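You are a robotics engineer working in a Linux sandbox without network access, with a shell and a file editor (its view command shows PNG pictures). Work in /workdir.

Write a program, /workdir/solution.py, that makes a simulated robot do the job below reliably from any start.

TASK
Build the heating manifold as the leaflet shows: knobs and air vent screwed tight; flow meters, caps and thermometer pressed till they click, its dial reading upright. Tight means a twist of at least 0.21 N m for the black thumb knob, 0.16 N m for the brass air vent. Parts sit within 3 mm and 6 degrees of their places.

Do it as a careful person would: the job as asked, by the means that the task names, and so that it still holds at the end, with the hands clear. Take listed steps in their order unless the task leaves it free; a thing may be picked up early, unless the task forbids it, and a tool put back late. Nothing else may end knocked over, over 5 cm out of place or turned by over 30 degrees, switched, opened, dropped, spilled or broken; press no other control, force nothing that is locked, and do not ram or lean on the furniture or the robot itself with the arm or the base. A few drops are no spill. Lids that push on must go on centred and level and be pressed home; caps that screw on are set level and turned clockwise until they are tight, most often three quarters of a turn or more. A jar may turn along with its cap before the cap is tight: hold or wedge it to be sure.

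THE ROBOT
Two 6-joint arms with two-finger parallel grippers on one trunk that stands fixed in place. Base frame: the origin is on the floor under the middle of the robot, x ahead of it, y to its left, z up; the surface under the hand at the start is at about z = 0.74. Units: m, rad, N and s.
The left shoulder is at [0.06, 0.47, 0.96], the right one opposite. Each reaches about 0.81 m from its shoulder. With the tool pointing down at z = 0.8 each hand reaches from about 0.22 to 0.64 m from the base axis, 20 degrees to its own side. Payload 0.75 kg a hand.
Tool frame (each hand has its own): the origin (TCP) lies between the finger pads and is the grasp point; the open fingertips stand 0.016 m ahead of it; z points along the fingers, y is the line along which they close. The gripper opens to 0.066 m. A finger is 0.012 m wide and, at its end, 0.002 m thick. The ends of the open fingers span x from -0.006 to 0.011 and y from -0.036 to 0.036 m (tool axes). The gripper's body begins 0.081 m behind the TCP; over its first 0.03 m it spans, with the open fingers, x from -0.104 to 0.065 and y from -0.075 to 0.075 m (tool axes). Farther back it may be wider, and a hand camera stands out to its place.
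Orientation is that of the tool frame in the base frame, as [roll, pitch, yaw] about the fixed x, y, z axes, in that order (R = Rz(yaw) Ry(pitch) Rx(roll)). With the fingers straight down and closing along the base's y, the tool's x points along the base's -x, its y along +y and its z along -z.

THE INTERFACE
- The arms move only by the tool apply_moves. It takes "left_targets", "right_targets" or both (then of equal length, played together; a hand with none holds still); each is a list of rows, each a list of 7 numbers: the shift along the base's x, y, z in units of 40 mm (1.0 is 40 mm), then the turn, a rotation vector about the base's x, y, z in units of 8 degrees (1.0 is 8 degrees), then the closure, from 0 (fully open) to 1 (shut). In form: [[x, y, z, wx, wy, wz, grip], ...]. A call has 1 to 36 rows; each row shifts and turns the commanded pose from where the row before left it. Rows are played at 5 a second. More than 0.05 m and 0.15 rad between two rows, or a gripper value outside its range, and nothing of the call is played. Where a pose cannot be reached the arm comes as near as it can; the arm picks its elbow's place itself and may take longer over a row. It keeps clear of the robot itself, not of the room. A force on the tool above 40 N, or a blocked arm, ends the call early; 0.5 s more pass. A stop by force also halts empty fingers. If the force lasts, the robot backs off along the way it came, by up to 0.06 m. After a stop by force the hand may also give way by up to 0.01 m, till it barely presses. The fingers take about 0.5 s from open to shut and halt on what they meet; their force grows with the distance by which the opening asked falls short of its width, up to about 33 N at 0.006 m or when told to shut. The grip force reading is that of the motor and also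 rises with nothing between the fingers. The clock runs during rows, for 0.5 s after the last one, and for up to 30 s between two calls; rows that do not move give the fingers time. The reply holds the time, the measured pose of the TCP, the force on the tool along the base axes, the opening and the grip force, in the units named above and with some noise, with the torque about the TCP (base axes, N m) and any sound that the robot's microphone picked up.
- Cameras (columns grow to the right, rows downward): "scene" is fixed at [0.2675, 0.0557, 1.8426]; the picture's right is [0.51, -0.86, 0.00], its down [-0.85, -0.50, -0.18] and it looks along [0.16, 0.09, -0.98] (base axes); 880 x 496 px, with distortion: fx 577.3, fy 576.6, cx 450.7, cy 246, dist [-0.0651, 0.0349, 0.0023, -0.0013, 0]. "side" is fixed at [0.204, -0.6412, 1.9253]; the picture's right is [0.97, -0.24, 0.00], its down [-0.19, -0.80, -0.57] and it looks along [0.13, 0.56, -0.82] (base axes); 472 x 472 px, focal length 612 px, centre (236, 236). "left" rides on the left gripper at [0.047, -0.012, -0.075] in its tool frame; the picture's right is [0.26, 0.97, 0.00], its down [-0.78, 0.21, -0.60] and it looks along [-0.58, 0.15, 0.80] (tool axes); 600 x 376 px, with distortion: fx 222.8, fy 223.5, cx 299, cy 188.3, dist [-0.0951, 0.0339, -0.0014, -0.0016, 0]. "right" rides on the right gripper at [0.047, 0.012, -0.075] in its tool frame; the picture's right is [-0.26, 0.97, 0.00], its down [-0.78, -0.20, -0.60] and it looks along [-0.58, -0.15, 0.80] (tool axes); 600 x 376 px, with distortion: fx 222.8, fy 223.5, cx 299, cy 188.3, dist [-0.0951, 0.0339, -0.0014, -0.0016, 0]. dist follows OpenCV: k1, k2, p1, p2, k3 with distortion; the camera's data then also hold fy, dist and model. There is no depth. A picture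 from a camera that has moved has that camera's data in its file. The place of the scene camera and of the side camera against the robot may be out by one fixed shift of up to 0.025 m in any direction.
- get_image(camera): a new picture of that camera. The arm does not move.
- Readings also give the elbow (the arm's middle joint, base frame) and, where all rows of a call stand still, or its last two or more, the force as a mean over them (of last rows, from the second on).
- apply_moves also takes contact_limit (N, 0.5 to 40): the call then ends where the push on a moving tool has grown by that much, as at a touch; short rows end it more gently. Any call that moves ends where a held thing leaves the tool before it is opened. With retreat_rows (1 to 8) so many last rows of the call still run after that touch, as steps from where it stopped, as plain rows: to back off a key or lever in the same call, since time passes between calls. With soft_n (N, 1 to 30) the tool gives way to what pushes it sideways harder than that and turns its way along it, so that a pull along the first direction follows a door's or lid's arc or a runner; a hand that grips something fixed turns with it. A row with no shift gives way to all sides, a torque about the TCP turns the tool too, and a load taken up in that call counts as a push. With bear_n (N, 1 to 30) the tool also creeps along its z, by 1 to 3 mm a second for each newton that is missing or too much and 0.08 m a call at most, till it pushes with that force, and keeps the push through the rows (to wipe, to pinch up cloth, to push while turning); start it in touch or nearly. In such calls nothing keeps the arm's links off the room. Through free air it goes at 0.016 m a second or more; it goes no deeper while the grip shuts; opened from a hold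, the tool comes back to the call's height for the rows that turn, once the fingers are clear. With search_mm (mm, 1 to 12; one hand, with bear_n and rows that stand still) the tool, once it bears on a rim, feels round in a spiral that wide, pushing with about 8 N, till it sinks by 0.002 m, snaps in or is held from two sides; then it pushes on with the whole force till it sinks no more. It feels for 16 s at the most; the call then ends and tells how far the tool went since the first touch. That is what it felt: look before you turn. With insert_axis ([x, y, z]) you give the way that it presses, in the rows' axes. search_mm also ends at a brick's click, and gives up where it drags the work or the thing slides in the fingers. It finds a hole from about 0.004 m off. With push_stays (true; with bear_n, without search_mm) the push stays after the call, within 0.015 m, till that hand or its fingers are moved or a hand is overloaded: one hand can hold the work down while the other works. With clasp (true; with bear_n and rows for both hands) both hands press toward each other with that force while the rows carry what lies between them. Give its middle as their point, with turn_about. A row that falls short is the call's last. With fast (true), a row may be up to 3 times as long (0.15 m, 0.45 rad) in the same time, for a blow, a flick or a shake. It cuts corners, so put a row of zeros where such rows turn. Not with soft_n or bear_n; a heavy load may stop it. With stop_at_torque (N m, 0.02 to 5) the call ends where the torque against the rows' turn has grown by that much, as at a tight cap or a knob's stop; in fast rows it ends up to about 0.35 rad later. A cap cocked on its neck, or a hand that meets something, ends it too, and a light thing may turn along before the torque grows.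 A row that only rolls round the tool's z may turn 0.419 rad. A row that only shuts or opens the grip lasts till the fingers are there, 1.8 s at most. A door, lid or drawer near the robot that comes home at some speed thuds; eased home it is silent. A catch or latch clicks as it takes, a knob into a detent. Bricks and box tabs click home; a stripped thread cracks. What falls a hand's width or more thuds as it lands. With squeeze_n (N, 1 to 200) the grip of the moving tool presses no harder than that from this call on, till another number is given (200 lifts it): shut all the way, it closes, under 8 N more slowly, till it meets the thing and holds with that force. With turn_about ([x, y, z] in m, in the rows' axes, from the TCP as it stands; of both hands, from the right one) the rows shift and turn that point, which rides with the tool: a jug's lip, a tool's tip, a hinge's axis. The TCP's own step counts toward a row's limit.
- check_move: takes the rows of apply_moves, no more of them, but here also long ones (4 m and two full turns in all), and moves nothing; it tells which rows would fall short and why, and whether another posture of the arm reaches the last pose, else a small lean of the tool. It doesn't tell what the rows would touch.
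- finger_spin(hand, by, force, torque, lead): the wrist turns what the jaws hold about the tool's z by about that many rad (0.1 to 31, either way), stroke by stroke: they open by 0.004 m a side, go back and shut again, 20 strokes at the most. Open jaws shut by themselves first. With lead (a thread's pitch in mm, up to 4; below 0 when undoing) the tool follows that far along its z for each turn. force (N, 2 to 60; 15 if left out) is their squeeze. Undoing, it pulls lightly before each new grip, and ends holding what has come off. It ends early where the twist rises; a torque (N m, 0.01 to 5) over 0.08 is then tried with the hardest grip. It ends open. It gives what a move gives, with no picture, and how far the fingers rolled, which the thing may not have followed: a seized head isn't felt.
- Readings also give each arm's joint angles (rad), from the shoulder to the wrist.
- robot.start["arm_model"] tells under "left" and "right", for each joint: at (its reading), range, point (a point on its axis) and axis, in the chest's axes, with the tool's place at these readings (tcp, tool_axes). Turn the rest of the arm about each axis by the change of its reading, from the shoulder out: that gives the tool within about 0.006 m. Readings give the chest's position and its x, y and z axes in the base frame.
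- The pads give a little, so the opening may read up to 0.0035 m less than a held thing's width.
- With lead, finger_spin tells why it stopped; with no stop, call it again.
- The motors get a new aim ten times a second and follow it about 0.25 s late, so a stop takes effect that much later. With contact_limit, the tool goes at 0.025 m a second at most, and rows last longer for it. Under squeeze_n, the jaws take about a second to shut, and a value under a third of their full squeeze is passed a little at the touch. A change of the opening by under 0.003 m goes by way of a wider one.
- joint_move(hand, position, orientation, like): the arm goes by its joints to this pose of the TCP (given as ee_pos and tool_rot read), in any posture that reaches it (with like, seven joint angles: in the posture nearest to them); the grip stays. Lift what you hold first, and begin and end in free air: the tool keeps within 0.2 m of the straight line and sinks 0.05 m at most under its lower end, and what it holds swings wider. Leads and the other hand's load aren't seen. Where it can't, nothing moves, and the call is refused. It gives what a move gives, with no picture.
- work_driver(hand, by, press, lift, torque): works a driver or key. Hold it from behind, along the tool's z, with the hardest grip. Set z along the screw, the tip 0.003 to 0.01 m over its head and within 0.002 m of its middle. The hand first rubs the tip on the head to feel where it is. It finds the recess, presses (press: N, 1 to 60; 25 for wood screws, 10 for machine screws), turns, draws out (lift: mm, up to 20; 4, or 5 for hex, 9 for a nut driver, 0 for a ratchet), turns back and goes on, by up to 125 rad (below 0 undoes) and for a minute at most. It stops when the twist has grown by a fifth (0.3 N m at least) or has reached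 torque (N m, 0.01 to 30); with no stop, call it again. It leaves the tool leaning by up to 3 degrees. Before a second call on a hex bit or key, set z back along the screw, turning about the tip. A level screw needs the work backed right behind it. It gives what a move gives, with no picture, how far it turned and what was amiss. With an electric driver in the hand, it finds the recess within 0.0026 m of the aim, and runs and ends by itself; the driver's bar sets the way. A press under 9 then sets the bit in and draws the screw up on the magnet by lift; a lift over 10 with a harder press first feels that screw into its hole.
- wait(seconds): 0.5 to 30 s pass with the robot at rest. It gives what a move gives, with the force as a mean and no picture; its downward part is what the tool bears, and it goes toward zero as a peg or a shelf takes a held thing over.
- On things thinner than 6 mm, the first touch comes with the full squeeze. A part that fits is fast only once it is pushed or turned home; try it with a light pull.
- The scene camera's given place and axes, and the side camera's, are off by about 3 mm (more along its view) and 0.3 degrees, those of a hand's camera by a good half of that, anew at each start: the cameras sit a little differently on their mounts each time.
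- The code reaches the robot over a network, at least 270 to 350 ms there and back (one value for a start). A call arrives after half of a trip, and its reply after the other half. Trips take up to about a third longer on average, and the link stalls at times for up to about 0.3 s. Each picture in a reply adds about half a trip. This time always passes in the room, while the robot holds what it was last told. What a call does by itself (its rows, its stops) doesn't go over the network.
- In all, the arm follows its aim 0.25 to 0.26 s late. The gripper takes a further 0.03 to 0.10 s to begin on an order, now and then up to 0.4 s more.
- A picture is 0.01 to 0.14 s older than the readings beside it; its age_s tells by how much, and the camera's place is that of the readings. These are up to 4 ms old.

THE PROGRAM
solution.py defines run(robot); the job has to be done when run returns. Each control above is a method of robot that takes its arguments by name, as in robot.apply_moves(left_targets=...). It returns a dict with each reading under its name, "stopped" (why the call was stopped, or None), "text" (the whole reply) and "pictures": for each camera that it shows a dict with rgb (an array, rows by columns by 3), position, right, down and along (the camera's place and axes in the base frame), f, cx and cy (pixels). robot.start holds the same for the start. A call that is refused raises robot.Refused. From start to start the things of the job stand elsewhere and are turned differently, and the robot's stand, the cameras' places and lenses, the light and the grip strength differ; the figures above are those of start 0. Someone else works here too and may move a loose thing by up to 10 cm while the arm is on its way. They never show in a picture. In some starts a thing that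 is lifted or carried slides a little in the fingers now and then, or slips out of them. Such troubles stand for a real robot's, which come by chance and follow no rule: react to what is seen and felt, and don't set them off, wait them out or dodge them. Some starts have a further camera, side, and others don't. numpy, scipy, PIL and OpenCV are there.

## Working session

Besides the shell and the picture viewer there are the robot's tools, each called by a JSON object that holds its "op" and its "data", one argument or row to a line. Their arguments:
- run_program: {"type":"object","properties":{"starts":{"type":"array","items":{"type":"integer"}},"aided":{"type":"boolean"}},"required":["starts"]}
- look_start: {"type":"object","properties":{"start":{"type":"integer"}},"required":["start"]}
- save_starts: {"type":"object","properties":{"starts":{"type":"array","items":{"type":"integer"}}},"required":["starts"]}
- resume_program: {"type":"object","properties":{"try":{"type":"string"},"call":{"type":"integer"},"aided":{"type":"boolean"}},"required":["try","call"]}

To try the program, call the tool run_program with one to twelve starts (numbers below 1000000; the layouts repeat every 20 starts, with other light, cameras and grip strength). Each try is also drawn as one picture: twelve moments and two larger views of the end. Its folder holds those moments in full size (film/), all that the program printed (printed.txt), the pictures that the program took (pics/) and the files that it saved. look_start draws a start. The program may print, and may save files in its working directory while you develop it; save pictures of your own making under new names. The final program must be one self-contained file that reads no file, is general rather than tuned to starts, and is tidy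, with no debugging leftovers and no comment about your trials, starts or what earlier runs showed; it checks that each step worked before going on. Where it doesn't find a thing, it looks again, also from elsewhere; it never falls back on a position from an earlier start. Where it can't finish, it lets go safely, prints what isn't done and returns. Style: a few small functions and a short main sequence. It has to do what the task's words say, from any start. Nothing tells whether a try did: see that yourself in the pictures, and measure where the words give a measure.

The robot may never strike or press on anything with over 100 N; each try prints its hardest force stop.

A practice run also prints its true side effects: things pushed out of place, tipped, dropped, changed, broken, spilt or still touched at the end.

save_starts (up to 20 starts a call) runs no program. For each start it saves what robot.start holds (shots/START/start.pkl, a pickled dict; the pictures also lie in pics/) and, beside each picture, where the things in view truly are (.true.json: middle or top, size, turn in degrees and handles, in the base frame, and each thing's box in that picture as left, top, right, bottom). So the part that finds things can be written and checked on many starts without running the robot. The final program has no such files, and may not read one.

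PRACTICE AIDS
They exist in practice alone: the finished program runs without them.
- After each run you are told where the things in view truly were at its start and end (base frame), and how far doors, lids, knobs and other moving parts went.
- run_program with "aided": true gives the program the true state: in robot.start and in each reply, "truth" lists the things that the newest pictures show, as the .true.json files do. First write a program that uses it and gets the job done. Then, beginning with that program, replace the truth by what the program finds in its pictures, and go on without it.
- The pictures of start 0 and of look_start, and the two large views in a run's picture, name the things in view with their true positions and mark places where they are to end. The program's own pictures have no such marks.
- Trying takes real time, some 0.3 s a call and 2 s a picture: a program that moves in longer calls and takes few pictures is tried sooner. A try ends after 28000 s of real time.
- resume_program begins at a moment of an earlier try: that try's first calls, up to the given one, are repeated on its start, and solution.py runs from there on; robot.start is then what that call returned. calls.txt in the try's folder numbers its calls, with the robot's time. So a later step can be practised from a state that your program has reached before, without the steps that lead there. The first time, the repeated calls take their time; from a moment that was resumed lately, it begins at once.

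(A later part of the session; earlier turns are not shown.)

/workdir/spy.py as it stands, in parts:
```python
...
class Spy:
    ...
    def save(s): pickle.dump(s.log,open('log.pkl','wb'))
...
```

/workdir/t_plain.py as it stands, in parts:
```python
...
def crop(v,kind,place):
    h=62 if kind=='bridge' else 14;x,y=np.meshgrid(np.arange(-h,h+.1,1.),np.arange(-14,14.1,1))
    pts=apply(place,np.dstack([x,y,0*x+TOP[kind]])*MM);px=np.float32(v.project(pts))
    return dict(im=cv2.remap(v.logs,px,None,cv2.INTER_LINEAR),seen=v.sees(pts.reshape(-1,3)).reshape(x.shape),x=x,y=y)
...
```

{"op": "run_program", "data": {
  "starts": [1261,1262,1266,1267,1268,1269,1272,1274,1275,1277]
}}

```text
start 1261: the program ran to its end; ended at 2552 s after 1120 calls; force stops 0; side effects: none; picture: runs/036_start1261/film.png
truly, at the start (base frame, m): red-banded supply bar middle [0.372, 0.01, 0.762], turned 92.0 degrees; blue-banded return bar middle [0.226, 0.042, 0.762], turned 88.0 degrees; clamp bridge middle [0.434, -0.171, 0.747], turned 106.0 degrees; clamp bridge middle [0.568, -0.112, 0.747], turned -17.0 degrees; brass valve insert middle [0.462, 0.216, 0.754], turned 88.0 degrees; brass valve insert middle [0.584, 0.334, 0.754], turned -177.0 degrees; brass valve insert middle [0.367, 0.18, 0.754], turned -12.0 degrees; brass valve insert middle [0.309, 0.182, 0.754], turned -111.0 degrees; black thumb knob middle [0.384, -0.318, 0.749], turned 87.0 degrees; black thumb knob middle [0.607, 0.031, 0.749], turned -157.0 degrees; flow meter middle [0.214, 0.266, 0.769], turned 23.0 degrees; blue valve cap middle [0.312, -0.167, 0.757], turned -35.0 degrees; flow meter middle [0.304, 0.091, 0.769], turned 135.0 degrees; blue valve cap middle [0.684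, -0.187, 0.757], turned -162.0 degrees; flow meter middle [0.515, 0.413, 0.769], turned -92.0 degrees; blue valve cap middle [0.454, -0.262, 0.757], turned -171.0 degrees
truly, at the end (base frame, m): red-banded supply bar middle [0.506, 0.049, 0.786], turned -90.0 degrees; blue-banded return bar middle [0.432, 0.049, 0.786], turned -90.0 degrees; clamp bridge middle [0.476, 0.172, 0.794], turned -90.0 degrees; clamp bridge middle [0.476, -0.073, 0.794], turned -90.0 degrees; brass valve insert middle [0.439, 0.133, 0.809], turned -79.0 degrees; brass valve insert middle [0.439, 0.007, 0.809], turned 153.0 degrees; brass valve insert middle [0.439, 0.049, 0.809], turned -12.0 degrees; brass valve insert middle [0.439, 0.091, 0.809], turned -110.0 degrees; black thumb knob middle [0.476, -0.072, 0.811], turned 7.0 degrees; black thumb knob middle [0.476, 0.172, 0.811], turned -92.0 degrees; flow meter middle [0.513, 0.133, 0.824], turned 153.0 degrees; blue valve cap middle [0.439, 0.049, 0.812], turned -137.0 degrees; flow meter middle [0.513, 0.049, 0.824], turned -164.0 degrees; blue valve cap middle [0.439, 0.091, 0.812], turned -121.0 degrees; flow meter middle [0.513, 0.007, 0.824], turned -30.0 degrees; blue valve cap middle [0.439, 0.007, 0.812], turned -170.0 degrees
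Step 2, return bar: the return bar is not where it was
The manifold is built.
calls 1120 clock 2552 real 3269 cpu 94 rss 270

start 1262: the program ran to its end; ended at 712 s after 223 calls; force stops 0; side effects: none; picture: runs/036_start1262/film.png
truly, at the start (base frame, m): red-banded supply bar middle [0.322, 0.026, 0.762], turned -91.0 degrees; blue-banded return bar middle [0.242, 0.049, 0.762], turned -94.0 degrees; clamp bridge middle [0.249, -0.18, 0.747], turned 10.0 degrees; clamp bridge middle [0.605, -0.311, 0.747], turned -111.0 degrees; brass valve insert middle [0.253, 0.228, 0.754], turned -71.0 degrees; brass valve insert middle [0.208, 0.268, 0.754], turned 51.0 degrees; brass valve insert middle [0.391, -0.019, 0.754], turned -132.0 degrees; brass valve insert middle [0.605, 0.33, 0.754], turned -6.0 degrees; black thumb knob middle [0.422, -0.164, 0.749], turned -26.0 degrees; black thumb knob middle [0.588, -0.142, 0.749], turned 99.0 degrees; flow meter middle [0.437, 0.39, 0.769], turned -171.0 degrees; blue valve cap middle [0.611, 0.008, 0.757], turned 142.0 degrees; flow meter middle [0.351, 0.194, 0.769], turned -91.0 degrees; blue valve cap middle [0.48, -0.261, 0.757], turned -117.0 degrees; flow meter middle [0.408, 0.217, 0.769], turned -159.0 degrees; blue valve cap middle [0.632, 0.159, 0.757], turned 14.0 degrees
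truly, at the end (base frame, m): red-banded supply bar middle [0.528, 0.047, 0.785], turned -86.0 degrees; blue-banded return bar middle [0.242, 0.049, 0.762], turned -94.0 degrees; clamp bridge middle [0.249, -0.18, 0.747], turned 10.0 degrees; clamp bridge middle [0.605, -0.311, 0.747], turned -111.0 degrees; brass valve insert middle [0.253, 0.228, 0.754], turned -71.0 degrees; brass valve insert middle [0.208, 0.268, 0.754], turned 51.0 degrees; brass valve insert middle [0.391, -0.019, 0.754], turned -132.0 degrees; brass valve insert middle [0.605, 0.33, 0.754], turned -6.0 degrees; black thumb knob middle [0.422, -0.164, 0.749], turned -26.0 degrees; black thumb knob middle [0.588, -0.142, 0.749], turned 99.0 degrees; flow meter middle [0.437, 0.39, 0.769], turned -171.0 degrees; blue valve cap middle [0.327, -0.186, 0.757], turned 11.0 degrees; flow meter middle [0.351, 0.194, 0.769], turned -91.0 degrees; blue valve cap middle [0.48, -0.261, 0.757], turned -117.0 degrees; flow meter middle [0.408, 0.217, 0.769], turned -159.0 degrees; blue valve cap middle [0.632, 0.159, 0.757], turned 14.0 degrees
Step 1, supply bar: stopped in row 16 (left hand): the held thing left the tool; the commanded pose is now the measured one
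Step 1, supply bar: no supply bar in sight
Step 1, supply bar: no supply bar in sight
Step 1, supply bar: no supply bar in sight
Step 1, supply bar: no supply bar in sight
Not done: supply bar, return bar, bridge, bridge, knob, knob, vent, flow meter, flow meter, flow meter, flow meter, insert, insert, insert, insert, cap, cap, cap, cap, thermometer
calls 223 clock 712 real 1080 cpu 237 rss 259

start 1266: the program ran to its end; ended at 2667 s after 1228 calls; force stops 0; side effects: none; picture: runs/036_start1266/film.png
truly, at the start (base frame, m): red-banded supply bar middle [0.344, 0.049, 0.762], turned -86.0 degrees; blue-banded return bar middle [0.26, 0.065, 0.762], turned -90.0 degrees; clamp bridge middle [0.516, -0.218, 0.747], turned -94.0 degrees; clamp bridge middle [0.335, -0.191, 0.747], turned -97.0 degrees; brass valve insert middle [0.205, 0.057, 0.754], turned -101.0 degrees; brass valve insert middle [0.623, 0.253, 0.754], turned -47.0 degrees; brass valve insert middle [0.309, 0.501, 0.754], turned -20.0 degrees; brass valve insert middle [0.523, 0.213, 0.754], turned 58.0 degrees; black thumb knob middle [0.366, -0.134, 0.749], turned 6.0 degrees; black thumb knob middle [0.357, -0.303, 0.749], turned -147.0 degrees; flow meter middle [0.248, 0.421, 0.769], turned -38.0 degrees; blue valve cap middle [0.598, 0.027, 0.757], turned 145.0 degrees; flow meter middle [0.37, 0.22, 0.769], turned -107.0 degrees; blue valve cap middle [0.308, -0.139, 0.757], turned 33.0 degrees; flow meter middle [0.45, 0.419, 0.769], turned 36.0 degrees; blue valve cap middle [0.595, -0.101, 0.757], turned -137.0 degrees
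truly, at the end (base frame, m): red-banded supply bar middle [0.506, 0.049, 0.786], turned -90.0 degrees; blue-banded return bar middle [0.432, 0.049, 0.786], turned -90.0 degrees; clamp bridge middle [0.475, 0.171, 0.794], turned 90.0 degrees; clamp bridge middle [0.477, -0.072, 0.794], turned -90.0 degrees; brass valve insert middle [0.439, 0.133, 0.809], turned 179.0 degrees; brass valve insert middle [0.439, 0.007, 0.809], turned -79.0 degrees; brass valve insert middle [0.439, 0.091, 0.809], turned 97.0 degrees; black thumb knob middle [0.476, 0.172, 0.811], turned 87.0 degrees; black thumb knob middle [0.476, -0.072, 0.811], turned 114.0 degrees; flow meter middle [0.513, 0.133, 0.824], turned 15.0 degrees; blue valve cap middle [0.439, 0.007, 0.812], turned 67.0 degrees; flow meter middle [0.513, 0.049, 0.824], turned -17.0 degrees; blue valve cap middle [0.439, 0.049, 0.812], turned 33.0 degrees; flow meter middle [0.513, 0.007, 0.824], turned 107.0 degrees; blue valve cap middle [0.439, 0.133, 0.812], turned -130.0 degrees; flow meter middle [0.513, 0.091, 0.824], turned -10.0 degrees
Step 1, supply bar: stopped in row 7 (left hand): the held thing left the tool; the commanded pose is now the measured one
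Step 2, return bar: the return bar is not where it was
The manifold is built.
calls 1228 clock 2666 real 3449 cpu 160 rss 269

start 1267: the program ran to its end; ended at 2489 s after 1130 calls; force stops 0; side effects: none; picture: runs/036_start1267/film.png
truly, at the start (base frame, m): red-banded supply bar middle [0.345, 0.018, 0.762], turned -82.0 degrees; blue-banded return bar middle [0.241, -0.008, 0.762], turned -86.0 degrees; clamp bridge middle [0.476, -0.214, 0.747], turned -101.0 degrees; clamp bridge middle [0.323, -0.3, 0.747], turned -73.0 degrees; brass valve insert middle [0.271, 0.172, 0.754], turned 29.0 degrees; brass valve insert middle [0.606, 0.409, 0.754], turned 110.0 degrees; brass valve insert middle [0.594, 0.073, 0.754], turned -20.0 degrees; brass valve insert middle [0.536, 0.378, 0.754], turned 16.0 degrees; black thumb knob middle [0.66, -0.233, 0.749], turned 109.0 degrees; black thumb knob middle [0.262, -0.186, 0.749], turned 58.0 degrees; flow meter middle [0.219, 0.218, 0.769], turned 98.0 degrees; blue valve cap middle [0.575, -0.315, 0.757], turned 44.0 degrees; flow meter middle [0.629, 0.263, 0.769], turned -68.0 degrees; blue valve cap middle [0.327, -0.222, 0.757], turned -132.0 degrees; flow meter middle [0.29, 0.422, 0.769], turned -170.0 degrees; blue valve cap middle [0.685, -0.136, 0.757], turned -21.0 degrees
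truly, at the end (base frame, m): red-banded supply bar middle [0.505, 0.049, 0.786], turned -90.0 degrees; blue-banded return bar middle [0.431, 0.051, 0.786], turned -90.0 degrees; clamp bridge middle [0.475, -0.072, 0.794], turned -90.0 degrees; clamp bridge middle [0.475, 0.173, 0.794], turned 90.0 degrees; brass valve insert middle [0.439, 0.093, 0.809], turned 30.0 degrees; brass valve insert middle [0.439, 0.135, 0.809], turned 81.0 degrees; brass valve insert middle [0.439, 0.009, 0.809], turned 113.0 degrees; brass valve insert middle [0.439, 0.05, 0.809], turned -22.0 degrees; black thumb knob middle [0.476, 0.172, 0.811], turned 98.0 degrees; black thumb knob middle [0.476, -0.072, 0.811], turned -72.0 degrees; flow meter middle [0.513, 0.091, 0.824], turned -162.0 degrees; blue valve cap middle [0.439, 0.009, 0.812], turned 94.0 degrees; flow meter middle [0.513, 0.007, 0.824], turned -80.0 degrees; blue valve cap middle [0.439, 0.093, 0.812], turned 114.0 degrees; flow meter middle [0.513, 0.133, 0.824], turned -120.0 degrees; blue valve cap middle [0.439, 0.135, 0.812], turned 20.0 degrees
Step 2, return bar: the fingers missed the vent
The manifold is built.
calls 1130 clock 2489 real 3271 cpu 178 rss 269

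start 1268: the program ran to its end; ended at 2793 s after 1263 calls; force stops 0; side effects: none; picture: runs/036_start1268/film.png
truly, at the start (base frame, m): red-banded supply bar middle [0.329, 0.072, 0.762], turned -90.0 degrees; blue-banded return bar middle [0.247, 0.051, 0.762], turned -93.0 degrees; clamp bridge middle [0.223, -0.217, 0.747], turned 175.0 degrees; clamp bridge middle [0.361, -0.24, 0.747], turned -27.0 degrees; brass valve insert middle [0.349, 0.419, 0.754], turned 175.0 degrees; brass valve insert middle [0.403, 0.424, 0.754], turned -29.0 degrees; brass valve insert middle [0.708, 0.256, 0.754], turned -25.0 degrees; brass valve insert middle [0.383, 0.041, 0.754], turned 158.0 degrees; black thumb knob middle [0.542, -0.308, 0.749], turned -164.0 degrees; black thumb knob middle [0.292, -0.174, 0.749], turned -5.0 degrees; flow meter middle [0.308, 0.481, 0.769], turned 169.0 degrees; blue valve cap middle [0.325, -0.12, 0.757], turned -62.0 degrees; flow meter middle [0.307, 0.414, 0.769], turned -156.0 degrees; blue valve cap middle [0.605, 0.024, 0.757], turned -154.0 degrees; flow meter middle [0.589, 0.163, 0.769], turned -44.0 degrees; blue valve cap middle [0.637, -0.161, 0.757], turned -179.0 degrees
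truly, at the end (base frame, m): red-banded supply bar middle [0.506, 0.05, 0.786], turned -90.0 degrees; blue-banded return bar middle [0.432, 0.05, 0.786], turned -90.0 degrees; clamp bridge middle [0.476, -0.073, 0.794], turned 90.0 degrees; clamp bridge middle [0.476, 0.172, 0.794], turned 90.0 degrees; brass valve insert middle [0.44, 0.092, 0.809], turned 110.0 degrees; brass valve insert middle [0.439, 0.05, 0.809], turned -99.0 degrees; brass valve insert middle [0.44, 0.134, 0.809], turned -126.0 degrees; brass valve insert middle [0.439, 0.008, 0.809], turned 128.0 degrees; black thumb knob middle [0.476, 0.172, 0.811], turned -136.0 degrees; black thumb knob middle [0.476, -0.072, 0.811], turned -108.0 degrees; flow meter middle [0.513, 0.134, 0.824], turned 79.0 degrees; blue valve cap middle [0.439, 0.05, 0.812], turned -51.0 degrees; flow meter middle [0.513, 0.092, 0.824], turned 124.0 degrees; blue valve cap middle [0.439, 0.008, 0.812], turned -54.0 degrees; flow meter middle [0.513, 0.05, 0.824], turned -53.0 degrees; blue valve cap middle [0.439, 0.092, 0.812], turned -170.0 degrees
Step 14, insert: the insert is not where it was
The manifold is built.
calls 1263 clock 2793 real 3593 cpu 102 rss 318

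start 1269: the program ran to its end; ended at 2833 s after 1317 calls; force stops 0; side effects: none; picture: runs/036_start1269/film.png
truly, at the start (base frame, m): red-banded supply bar middle [0.348, 0.096, 0.762], turned -91.0 degrees; blue-banded return bar middle [0.259, 0.123, 0.762], turned -84.0 degrees; clamp bridge middle [0.515, -0.198, 0.747], turned 1.0 degrees; clamp bridge middle [0.621, -0.225, 0.747], turned 171.0 degrees; brass valve insert middle [0.319, 0.473, 0.754], turned -137.0 degrees; brass valve insert middle [0.579, 0.185, 0.754], turned 174.0 degrees; brass valve insert middle [0.207, 0.379, 0.754], turned 93.0 degrees; brass valve insert middle [0.615, 0.341, 0.754], turned -139.0 degrees; black thumb knob middle [0.358, -0.162, 0.749], turned 127.0 degrees; black thumb knob middle [0.605, -0.015, 0.749], turned 150.0 degrees; flow meter middle [0.374, 0.453, 0.769], turned 35.0 degrees; blue valve cap middle [0.314, -0.259, 0.757], turned 83.0 degrees; flow meter middle [0.595, 0.267, 0.769], turned 149.0 degrees; blue valve cap middle [0.442, -0.122, 0.757], turned -58.0 degrees; flow meter middle [0.212, 0.33, 0.769], turned -154.0 degrees; blue valve cap middle [0.569, -0.121, 0.757], turned 100.0 degrees
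truly, at the end (base frame, m): red-banded supply bar middle [0.505, 0.099, 0.786], turned -90.0 degrees; blue-banded return bar middle [0.432, 0.1, 0.786], turned -90.0 degrees; clamp bridge middle [0.476, 0.221, 0.794], turned 91.0 degrees; clamp bridge middle [0.476, -0.022, 0.794], turned 91.0 degrees; brass valve insert middle [0.439, 0.1, 0.809], turned -178.0 degrees; brass valve insert middle [0.439, 0.184, 0.809], turned -104.0 degrees; brass valve insert middle [0.439, 0.142, 0.809], turned 23.0 degrees; brass valve insert middle [0.439, 0.058, 0.809], turned -177.0 degrees; black thumb knob middle [0.476, -0.022, 0.811], turned 112.0 degrees; black thumb knob middle [0.476, 0.222, 0.811], turned 170.0 degrees; flow meter middle [0.513, 0.141, 0.824], turned 35.0 degrees; blue valve cap middle [0.439, 0.184, 0.812], turned 51.0 degrees; flow meter middle [0.513, 0.057, 0.824], turned 113.0 degrees; blue valve cap middle [0.439, 0.142, 0.812], turned -92.0 degrees; flow meter middle [0.513, 0.183, 0.824], turned -79.0 degrees; blue valve cap middle [0.439, 0.058, 0.812], turned 170.0 degrees
Step 1, supply bar: the supply bar is not where it was
Step 3, bridge: the bridge does not sit in its place
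The manifold is built.
calls 1317 clock 2833 real 3623 cpu 164 rss 308

start 1272: the program ran to its end; ended at 2424 s after 1107 calls; force stops 0; side effects: none; picture: runs/036_start1272/film.png
truly, at the start (base frame, m): red-banded supply bar middle [0.347, 0.052, 0.762], turned -92.0 degrees; blue-banded return bar middle [0.233, 0.048, 0.762], turned -89.0 degrees; clamp bridge middle [0.552, -0.211, 0.747], turned -24.0 degrees; clamp bridge middle [0.344, -0.261, 0.747], turned 86.0 degrees; brass valve insert middle [0.451, 0.426, 0.754], turned 92.0 degrees; brass valve insert middle [0.406, 0.377, 0.754], turned 180.0 degrees; brass valve insert middle [0.594, 0.111, 0.754], turned -68.0 degrees; brass valve insert middle [0.228, 0.337, 0.754], turned 157.0 degrees; black thumb knob middle [0.311, -0.149, 0.749], turned 30.0 degrees; black thumb knob middle [0.391, -0.187, 0.749], turned -103.0 degrees; flow meter middle [0.614, 0.258, 0.769], turned -68.0 degrees; blue valve cap middle [0.239, -0.223, 0.757], turned -19.0 degrees; flow meter middle [0.336, 0.433, 0.769], turned 118.0 degrees; blue valve cap middle [0.245, -0.142, 0.757], turned 52.0 degrees; flow meter middle [0.223, 0.219, 0.769], turned 48.0 degrees; blue valve cap middle [0.226, -0.277, 0.757], turned 168.0 degrees
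truly, at the end (base frame, m): red-banded supply bar middle [0.506, 0.05, 0.786], turned -90.0 degrees; blue-banded return bar middle [0.431, 0.05, 0.786], turned -90.0 degrees; clamp bridge middle [0.475, -0.073, 0.794], turned -90.0 degrees; clamp bridge middle [0.476, 0.172, 0.794], turned -90.0 degrees; brass valve insert middle [0.439, 0.05, 0.809], turned 119.0 degrees; brass valve insert middle [0.439, 0.133, 0.809], turned 72.0 degrees; brass valve insert middle [0.439, 0.091, 0.809], turned 126.0 degrees; black thumb knob middle [0.476, 0.172, 0.811], turned 39.0 degrees; black thumb knob middle [0.476, -0.072, 0.811], turned -157.0 degrees; flow meter middle [0.513, 0.008, 0.824], turned -118.0 degrees; blue valve cap middle [0.439, 0.092, 0.812], turned -131.0 degrees; flow meter middle [0.513, 0.05, 0.824], turned -22.0 degrees; blue valve cap middle [0.439, 0.05, 0.812], turned -66.0 degrees; flow meter middle [0.513, 0.092, 0.824], turned 128.0 degrees; blue valve cap middle [0.439, 0.134, 0.812], turned 66.0 degrees; flow meter middle [0.513, 0.134, 0.824], turned -131.0 degrees
Step 3, bridge: the bridge is not where it was
The manifold is built.
calls 1107 clock 2424 real 3118 cpu 93 rss 273

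start 1274: the program ran to its end; ended at 2486 s after 1165 calls; force stops 0; side effects: none; picture: runs/036_start1274/film.png
truly, at the start (base frame, m): red-banded supply bar middle [0.385, 0.1, 0.762], turned -90.0 degrees; blue-banded return bar middle [0.273, 0.099, 0.762], turned -102.0 degrees; clamp bridge middle [0.626, -0.259, 0.747], turned -76.0 degrees; clamp bridge middle [0.32, -0.105, 0.747], turned 63.0 degrees; brass valve insert middle [0.377, 0.526, 0.754], turned -73.0 degrees; brass valve insert middle [0.395, 0.461, 0.754], turned -162.0 degrees; brass valve insert middle [0.632, 0.325, 0.754], turned -36.0 degrees; brass valve insert middle [0.553, 0.503, 0.754], turned 167.0 degrees; black thumb knob middle [0.364, -0.193, 0.749], turned -175.0 degrees; black thumb knob middle [0.289, -0.28, 0.749], turned -88.0 degrees; flow meter middle [0.268, 0.326, 0.769], turned -120.0 degrees; blue valve cap middle [0.43, -0.146, 0.757], turned -161.0 degrees; flow meter middle [0.484, 0.266, 0.769], turned 39.0 degrees; blue valve cap middle [0.643, -0.048, 0.757], turned 77.0 degrees; flow meter middle [0.436, 0.202, 0.769], turned 152.0 degrees; blue valve cap middle [0.721, -0.187, 0.757], turned 53.0 degrees
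truly, at the end (base frame, m): red-banded supply bar middle [0.556, 0.099, 0.786], turned -90.0 degrees; blue-banded return bar middle [0.482, 0.1, 0.786], turned -90.0 degrees; clamp bridge middle [0.526, -0.022, 0.794], turned -90.0 degrees; clamp bridge middle [0.526, 0.222, 0.794], turned 90.0 degrees; brass valve insert middle [0.489, 0.142, 0.809], turned -123.0 degrees; brass valve insert middle [0.489, 0.184, 0.809], turned -63.0 degrees; black thumb knob middle [0.526, -0.022, 0.811], turned 14.0 degrees; black thumb knob middle [0.526, 0.222, 0.811], turned -91.0 degrees; flow meter middle [0.563, 0.183, 0.824], turned -172.0 degrees; blue valve cap middle [0.489, 0.1, 0.812], turned 119.0 degrees; flow meter middle [0.563, 0.141, 0.824], turned 69.0 degrees; blue valve cap middle [0.489, 0.184, 0.812], turned 97.0 degrees; flow meter middle [0.563, 0.099, 0.824], turned 122.0 degrees; blue valve cap middle [0.489, 0.142, 0.812], turned 102.0 degrees; flow meter middle [0.563, 0.057, 0.824], turned 48.0 degrees; blue valve cap middle [0.489, 0.058, 0.812], turned -174.0 degrees
Step 4, bridge: the bridge is not where it was
The manifold is built.
calls 1165 clock 2486 real 3246 cpu 92 rss 269

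start 1275: the program ran to its end; ended at 3102 s after 1422 calls; force stops 0; side effects: none; picture: runs/036_start1275/film.png
truly, at the start (base frame, m): red-banded supply bar middle [0.376, 0.012, 0.762], turned -89.0 degrees; blue-banded return bar middle [0.306, 0.1, 0.762], turned -90.0 degrees; clamp bridge middle [0.288, -0.189, 0.747], turned 13.0 degrees; clamp bridge middle [0.461, -0.122, 0.747], turned -4.0 degrees; brass valve insert middle [0.601, 0.466, 0.754], turned 90.0 degrees; brass valve insert middle [0.283, 0.449, 0.754], turned -93.0 degrees; brass valve insert middle [0.503, 0.492, 0.754], turned -55.0 degrees; brass valve insert middle [0.636, 0.315, 0.754], turned 161.0 degrees; black thumb knob middle [0.554, -0.25, 0.749], turned 63.0 degrees; black thumb knob middle [0.511, -0.157, 0.749], turned 19.0 degrees; flow meter middle [0.552, 0.444, 0.769], turned -27.0 degrees; blue valve cap middle [0.641, 0.062, 0.757], turned -70.0 degrees; flow meter middle [0.721, 0.367, 0.769], turned 42.0 degrees; blue valve cap middle [0.513, -0.095, 0.757], turned -82.0 degrees; flow meter middle [0.35, 0.482, 0.769], turned -143.0 degrees; blue valve cap middle [0.311, -0.078, 0.757], turned -120.0 degrees
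truly, at the end (base frame, m): red-banded supply bar middle [0.555, 0.101, 0.786], turned -90.0 degrees; blue-banded return bar middle [0.481, 0.101, 0.786], turned -90.0 degrees; clamp bridge middle [0.526, -0.022, 0.794], turned 90.0 degrees; clamp bridge middle [0.526, 0.222, 0.794], turned 90.0 degrees; brass valve insert middle [0.488, 0.059, 0.809], turned 50.0 degrees; brass valve insert middle [0.488, 0.143, 0.809], turned -143.0 degrees; brass valve insert middle [0.489, 0.1, 0.809], turned 132.0 degrees; black thumb knob middle [0.526, -0.022, 0.811], turned -14.0 degrees; black thumb knob middle [0.526, 0.222, 0.811], turned 40.0 degrees; flow meter middle [0.563, 0.101, 0.824], turned -97.0 degrees; blue valve cap middle [0.489, 0.101, 0.812], turned -176.0 degrees; flow meter middle [0.563, 0.059, 0.824], turned -6.0 degrees; blue valve cap middle [0.489, 0.143, 0.812], turned -51.0 degrees; flow meter middle [0.563, 0.143, 0.824], turned 138.0 degrees; blue valve cap middle [0.489, 0.059, 0.812], turned -100.0 degrees; flow meter middle [0.563, 0.185, 0.824], turned 49.0 degrees
Step 13, insert: the insert slipped
The manifold is built.
calls 1422 clock 3102 real 3978 cpu 127 rss 318

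start 1277: the program ran to its end; ended at 2771 s after 1226 calls; force stops 0; side effects: none; picture: runs/036_start1277/film.png
truly, at the start (base frame, m): red-banded supply bar middle [0.345, 0.09, 0.762], turned 88.0 degrees; blue-banded return bar middle [0.27, 0.02, 0.762], turned -89.0 degrees; clamp bridge middle [0.248, -0.195, 0.747], turned 13.0 degrees; clamp bridge middle [0.346, -0.227, 0.747], turned -36.0 degrees; brass valve insert middle [0.289, 0.208, 0.754], turned -103.0 degrees; brass valve insert middle [0.221, 0.151, 0.754], turned 95.0 degrees; brass valve insert middle [0.335, 0.424, 0.754], turned 96.0 degrees; brass valve insert middle [0.4, 0.41, 0.754], turned -125.0 degrees; black thumb knob middle [0.387, -0.133, 0.749], turned -176.0 degrees; black thumb knob middle [0.589, -0.026, 0.749], turned -174.0 degrees; flow meter middle [0.46, 0.415, 0.769], turned 176.0 degrees; blue valve cap middle [0.589, 0.081, 0.757], turned -96.0 degrees; flow meter middle [0.227, 0.198, 0.769], turned -157.0 degrees; blue valve cap middle [0.493, -0.196, 0.757], turned -65.0 degrees; flow meter middle [0.23, 0.351, 0.769], turned 12.0 degrees; blue valve cap middle [0.526, -0.258, 0.757], turned -60.0 degrees
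truly, at the end (base frame, m): red-banded supply bar middle [0.506, 0.05, 0.786], turned -90.0 degrees; blue-banded return bar middle [0.431, 0.051, 0.786], turned -90.0 degrees; clamp bridge middle [0.476, -0.072, 0.794], turned -90.0 degrees; clamp bridge middle [0.476, 0.173, 0.794], turned 89.0 degrees; brass valve insert middle [0.439, 0.05, 0.809], turned -74.0 degrees; brass valve insert middle [0.439, 0.135, 0.809], turned 55.0 degrees; brass valve insert middle [0.439, 0.093, 0.809], turned 36.0 degrees; brass valve insert middle [0.438, 0.009, 0.809], turned -109.0 degrees; black thumb knob middle [0.476, -0.072, 0.811], turned 112.0 degrees; black thumb knob middle [0.476, 0.172, 0.811], turned 67.0 degrees; flow meter middle [0.513, 0.05, 0.824], turned -120.0 degrees; blue valve cap middle [0.439, 0.009, 0.812], turned 34.0 degrees; flow meter middle [0.513, 0.092, 0.824], turned -88.0 degrees; blue valve cap middle [0.439, 0.135, 0.812], turned -123.0 degrees; flow meter middle [0.513, 0.134, 0.824], turned 82.0 degrees; blue valve cap middle [0.439, 0.093, 0.812], turned -120.0 degrees
Step 20, thermometer: the thermometer is not where it was
The manifold is built.
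calls 1226 clock 2770 real 3440 cpu 120 rss 319
```

```bash
cd /workdir
grep -n "TROUBLE\|survey\|found" runs/036_start1262/log.txt | head -30; ./ll 036 1262 60 125 170 | tail -60
```

```text
1:   0     0 survey 0
50:  37   111   found 21 of 21, cpu 54
119:  80   231       TROUBLE in travel : stopped in row 16 (left hand): the held thing left the tool; the commanded pose is now the measured one
123:  83   242 survey 0
158: 118   339   found 19 of 20, cpu 50
161: 118   339   TROUBLE in next_move : no supply bar in sight
163: 118   339 survey 0
198: 153   466   found 19 of 20, cpu 22
201: 153   466   TROUBLE in next_move : no supply bar in sight
203: 153   466 survey 0
238: 188   586   found 19 of 20, cpu 49
241: 188   586   TROUBLE in next_move : no supply bar in sight
243: 188   586 survey 0
278: 223   712   found 19 of 20, cpu 46
281: 223   712   TROUBLE in next_move : no supply bar in sight
76 -> (326.9 15.9 741.7|-0.7 0.3 y-1.1)
77 shut L supply bar 21 -> w21.1 F[0 1 5]
79 fit#43 supply bar 0.36/0.70 [1.2 0.1 0|-0.1 -0.8 -0.2]
79 fit#44 supply bar 0.36/0.70 [1.1 0 0|-0.2 -0.9 -0.2]
79 fit#45 supply bar 0.36/0.70 [1.1 0 0.1|-0.2 -0.8 -0.2]
79 drop_off L True -> (511.4 39.9 764 y-0.1),
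79 mount L supply bar@(37, 0, 24) 
79 insert L supply bar@(37, 0, 24) 
80 !! apply_moves stopped in row 16 (left hand): the held thing left the tool | 
80 TROUBLE in travel : stopped in row 16 (left hand): the held thing left the tool
80 free_hands 
82 let_go L 10.2 -> 
83 travel L (9.3 226.6 1008 y79) -> [-1.7 2.6 -17.7|1 -0.6 -0.2]
83 survey 0
85 travel R (390.8 -9 918.6|9.6 11.4 y-130) -> [3.4 1.7 9.8|0.5 -0.6 -0.4]
86 fit#46 assembly 0.59/0.83 [1.1 0.1 0.5|0.1 -0.2 0]
87 travel R (450.1 -48.7 918.6|1.3 14.9 y-95) -> [0.1 0.2 3.3|-0.2 -1 0.3]
88 fit#47 assembly 0.49/0.73 [-0.5 -1.1 -1|-0.1 0 0.1]
89 travel R (580.6 -110 918.7|20 0 y180) -> [1.8 -0.8 6.7|2.3 -0.5 0.2]
90 fit#48 assembly 0.00/0.00 [0 0 0|0 0 0]
91 travel R (460 -309.4 918.7|0 20 y-90) -> [-1.7 0.4 -15.2|-1.6 -2.6 0]
92 fit#49 assembly 0.60/1.00 [-4.9 -0.1 -1.8|-0.1 0.3 0.3]
93 travel R (417.6 -205.8 917.3|5 -8.6 y-60) -> [-2 0.3 0.8|-0.2 -0.6 -0.6]
94 fit#50 assembly 0.75/0.57 [-0.8 0.5 -0.9|0 0.1 0]
95 travel R (260 -205.2 917.3|0 -10 y-90) -> [0 3.3 -4.2|0.8 0.8 0.2]
96 fit#51 assembly 0.66/0.45 [0.5 2.1 2.1|0.2 -0.2 0.2]
97 travel R (224.8 -60 917.3|-10 0 y180) -> [-0.5 0.4 4.8|1.7 0.4 0]
98 fit#52 assembly 0.61/0.50 [1.5 1.8 1.9|0.2 -0.3 0.2]
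99 travel R (9.3 -226.6 1008 y-79) -> [-0.7 -1.3 -8.3|0.2 -1.3 0.3]
100 travel L (391 259.2 918.6|11.4 -9.6 y140) -> [1 -1.2 6.8|-0.1 -0.6 0.4]
101 fit#53 assembly 0.44/0.63 [-0.3 -0.4 -0.2|0 -0.1 -0.1]
102 travel L (480 269.4 918.7|0 -20 y90) -> [0.4 1.5 1.4|0.4 -1.3 0]
103 fit#54 assembly 0.45/0.98 [-1.5 -0.4 -1|0 0.2 0]
104 travel L (540.5 139.7 918.7|17.2 -9.8 y150) -> [-2.2 -0.5 3.9|-1.6 -0.2 -0.2]
105 fit#55 assembly 0.32/0.36 [0 -0.2 0.6|-0.1 0 0.1]
106 travel L (544.2 392.4 917.3|-8.6 -5 y-150) -> [0.3 2.5 -1.2|-1.3 0.1 0.3]
107 fit#56 assembly 0.00/0.00 [0 0 0|0 0 0]
108 travel L (502.4 444.2 917.3|-5 -8.6 y-120) -> [0.3 0.6 -4.5|-0.5 0.3 0.1]
109 fit#57 assembly 0.00/0.00 [0 0 0|0 0 0]
110 travel L (542.4 441.4 918.3|4.3 2.5 y-150) -> [0.9 -0.2 1.6|0.6 -0.7 -0.3]
111 fit#58 assembly 0.00/0.00 [0 0 0|0 0 0]
112 travel L (304.2 387.6 917.3|-8.6 5 y150) -> [-3 -0.3 -8.2|1.1 0.1 -0.1]
113 fit#59 assembly 0.39/0.33 [0.1 -0.7 0.4|-0.1 -0.1 -0.1]
114 travel L (262.8 390 918.3|5 0 y180) -> [0.2 -0.8 -0.6|-0.1 0.5 -0.2]
115 fit#60 assembly 0.00/0.00 [0 0 0|0 0 0]
116 travel L (222.8 290 918.3|5 0 y180) -> [0.5 -0.3 0.8|-0.3 0 0.3]
117 fit#61 assembly 0.38/0.20 [0.7 -0.4 1.1|-0.1 -0.1 -0.1]
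118 travel L (9.3 226.6 1008 y79) -> [-2.7 0 0.1|-0.1 0.1 0]
118 found 19 of 20, cpu 50
118 -> cpu51
118 do_step 0
118 TROUBLE in next_move : no supply bar in sight
118 free_hands 
118 survey 0
120 travel R (390.8 -89 918.6|9.6 11.4 y-130) -> [2.5 -0.1 9.1|1.1 -0.7 -0.5]
121 fit#62 assembly 0.63/0.79 [-0.1 0.6 0.3|0.1 -0.1 0.2]
122 travel R (450.1 -128.7 918.6|1.3 14.9 y-95) -> [-1.2 0 -0.2|-0.6 -0.9 0.1]
123 fit#63 assembly 0.60/1.00 [-1.8 -0.3 -0.8|0 0.2 0.3]
124 travel R (580.6 -190 918.7|20 0 y180) -> [2.3 -1.5 2.4|1.6 -0.4 0.1]
125 fit#64 assembly 0.00/0.00 [0 0 0|0 0 0]
```

View /workdir/runs/036_start1262/film.png

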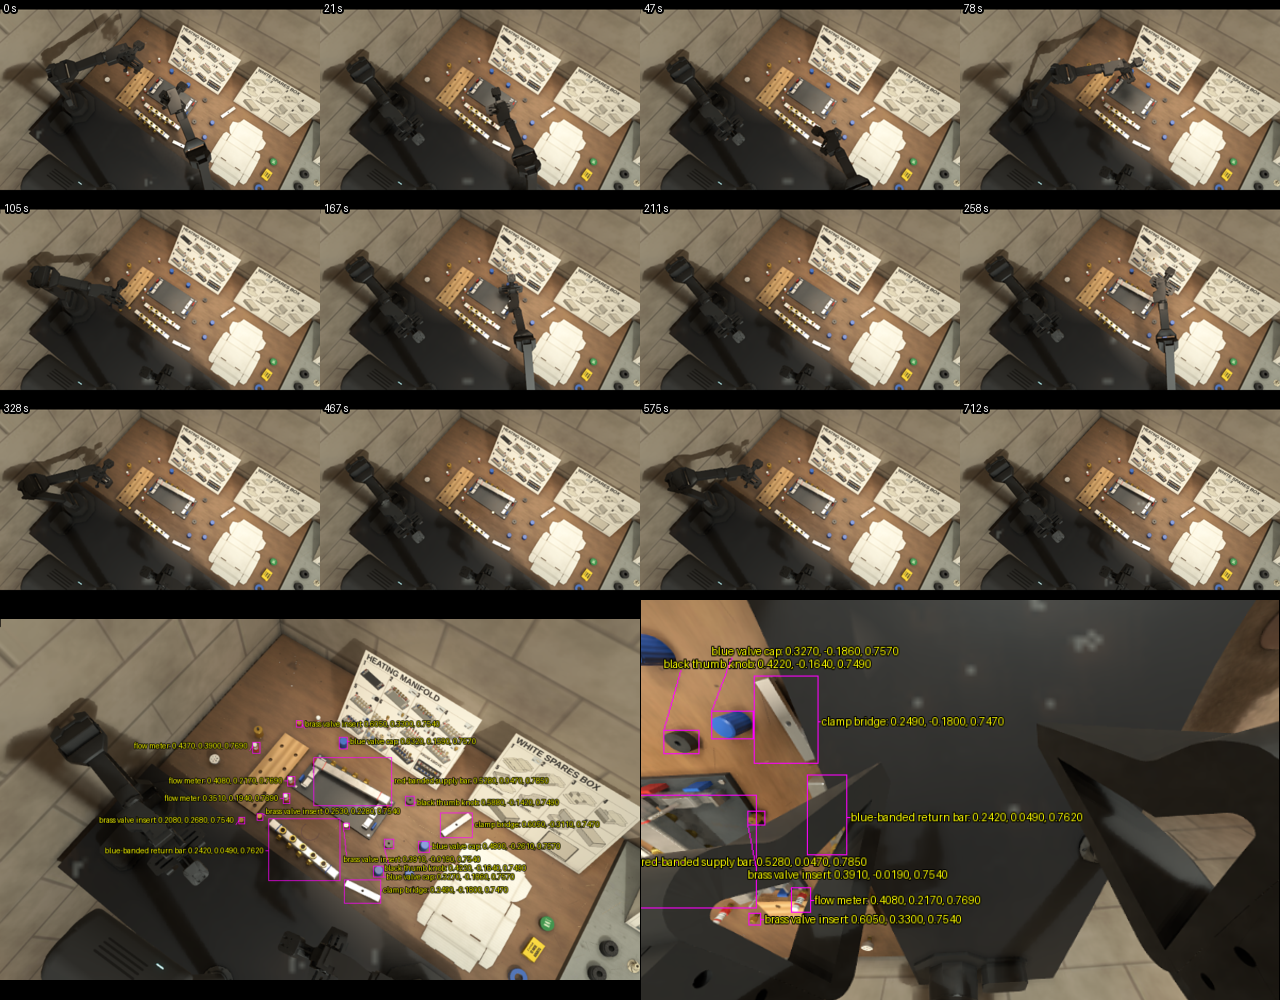

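```bash
cd /workdir; ls runs/036_start1262/pics/*.png | sed -n 30,52p | xargs -n1 basename | tr '\n' ' '; cat lz.py; cat t_rec.py; python3 - <<'E'
from PIL import Image
import glob,os
fs=sorted(glob.glob('runs/036_start1262/pics/*.png'),key=lambda f:int(os.path.basename(f).split('_')[0]))
sc=[i for i,f in enumerate(fs) if 'scene' in f]
print(sc,[fs[i] for i in sc])
i=sc[2]
ims=[Image.open(fs[i]).crop((360,160,600,310)).resize((600,376)),Image.open(fs[i+1]),Image.open(fs[i+2]),Image.open(fs[i+8]),Image.open(fs[i+9]),Image.open(fs[i+10])]
M=Image.new('RGB',(1200,376*3))
for k,im in enumerate(ims): M.paste(im,(k%2*600,k//2*376))
M.save('v/a.png')
E
```

```text
110_scene.png 112_right.png 114_right.png 117_right.png 119_right.png 121_right.png 124_right.png 126_right.png 130_left.png 132_left.png 134_left.png 137_left.png 139_left.png 141_left.png 143_left.png 146_left.png 148_left.png 150_scene.png 152_right.png 154_right.png 156_right.png 159_right.png 161_right.png # python3 lz.py 026_160 x,y,z(mm) half-width(mm) call... : crops of those calls' pictures round a point -> v/a.png
import sys;A=sys.argv[1:];sys.argv=sys.argv[:1]
exec(open('/workdir/lg.py').read().split("if __name__")[0])
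L=Log(A[0]);P=np.array(A[1].split(','),float)*MM;R=float(A[2])*MM;ims=[]
cams={no[0]:cam for s in L.surveys for no,cam,_ in s['views']};cams.update({e['no'][0]:e['camera'] for e in L.events if e['no']})
ns=[]
for a in A[3:]:
    if '-' in a: lo,hi=map(int,a.split('-'));ns+=[n for n in L.files if lo<=n<=hi]
    else: ns.append(int(a))
for n in ns:
    pic=L.pic((n,));v=View(pic,cams.get(n,camera_of(pic)));c=v.project(P);loc=apply(inverse(v.camera),P)
    if loc[2]<.02 or (c<0).any() or (c>v.size).any(): continue
    h=v.focal[0]*R/loc[2];W,H=400,300;sc=W/2/h;M=np.array([[sc,0,W/2-sc*c[0]],[0,sc,H/2-sc*c[1]]])
    im=cv2.warpAffine((255*(pic['rgb']/255.)**.75).astype(np.uint8),M,(W,H),flags=cv2.INTER_CUBIC);cv2.putText(im,'n%d'%n,(3,14),0,.5,(0,255,255),1);ims.append((sc,im[...,::-1].copy()))
if len(ims)>6 and any('-' in a for a in A[3:]): t=sorted(s for s,_ in ims)[5];ims=[i for i in ims if i[0]<=t]
mont([i for _,i in ims],'/workdir/v/a.png',3,1)
# python3 t_rec.py RUN:call ... : re-run find on a logged survey, then plan the next move
exec(open('rs.py').read())
for a in A:
    run,n=a.split(':');L=Log(run);n=int(n);t=time.process_time();s=survey_at(L,n);b=bench_at(L,n);F=refind(L,n);b.loose=[f for f in F if f.kind!='rack']
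    print(a,'%d/%d %.0fs'%(len(F),len(s['wanted']),time.process_time()-t),*[name(f) for f in F if not f.upright or f.score<.42],end=' ')
    try:
        m=next_move(b,len(STEPS)-len([w for w in s['wanted'] if w!='rack']));T=m.thing.place@m.grip
        print('-> cost %.1f'%m.cost,name(m.thing),m.arm.name,'w',m.width,'tilt %.0f'%np.degrees(np.arccos(-T[2,2])),'direct',m.direct,'first %.1f'%m.router.lifts(m.thing.place).min())
    except Trouble as e: print('->',e)
[0, 4, 29, 46, 63, 80] ['runs/036_start1262/pics/000_scene.png', 'runs/036_start1262/pics/005_scene.png', 'runs/036_start1262/pics/110_scene.png', 'runs/036_start1262/pics/150_scene.png', 'runs/036_start1262/pics/189_scene.png', 'runs/036_start1262/pics/227_scene.png']
```

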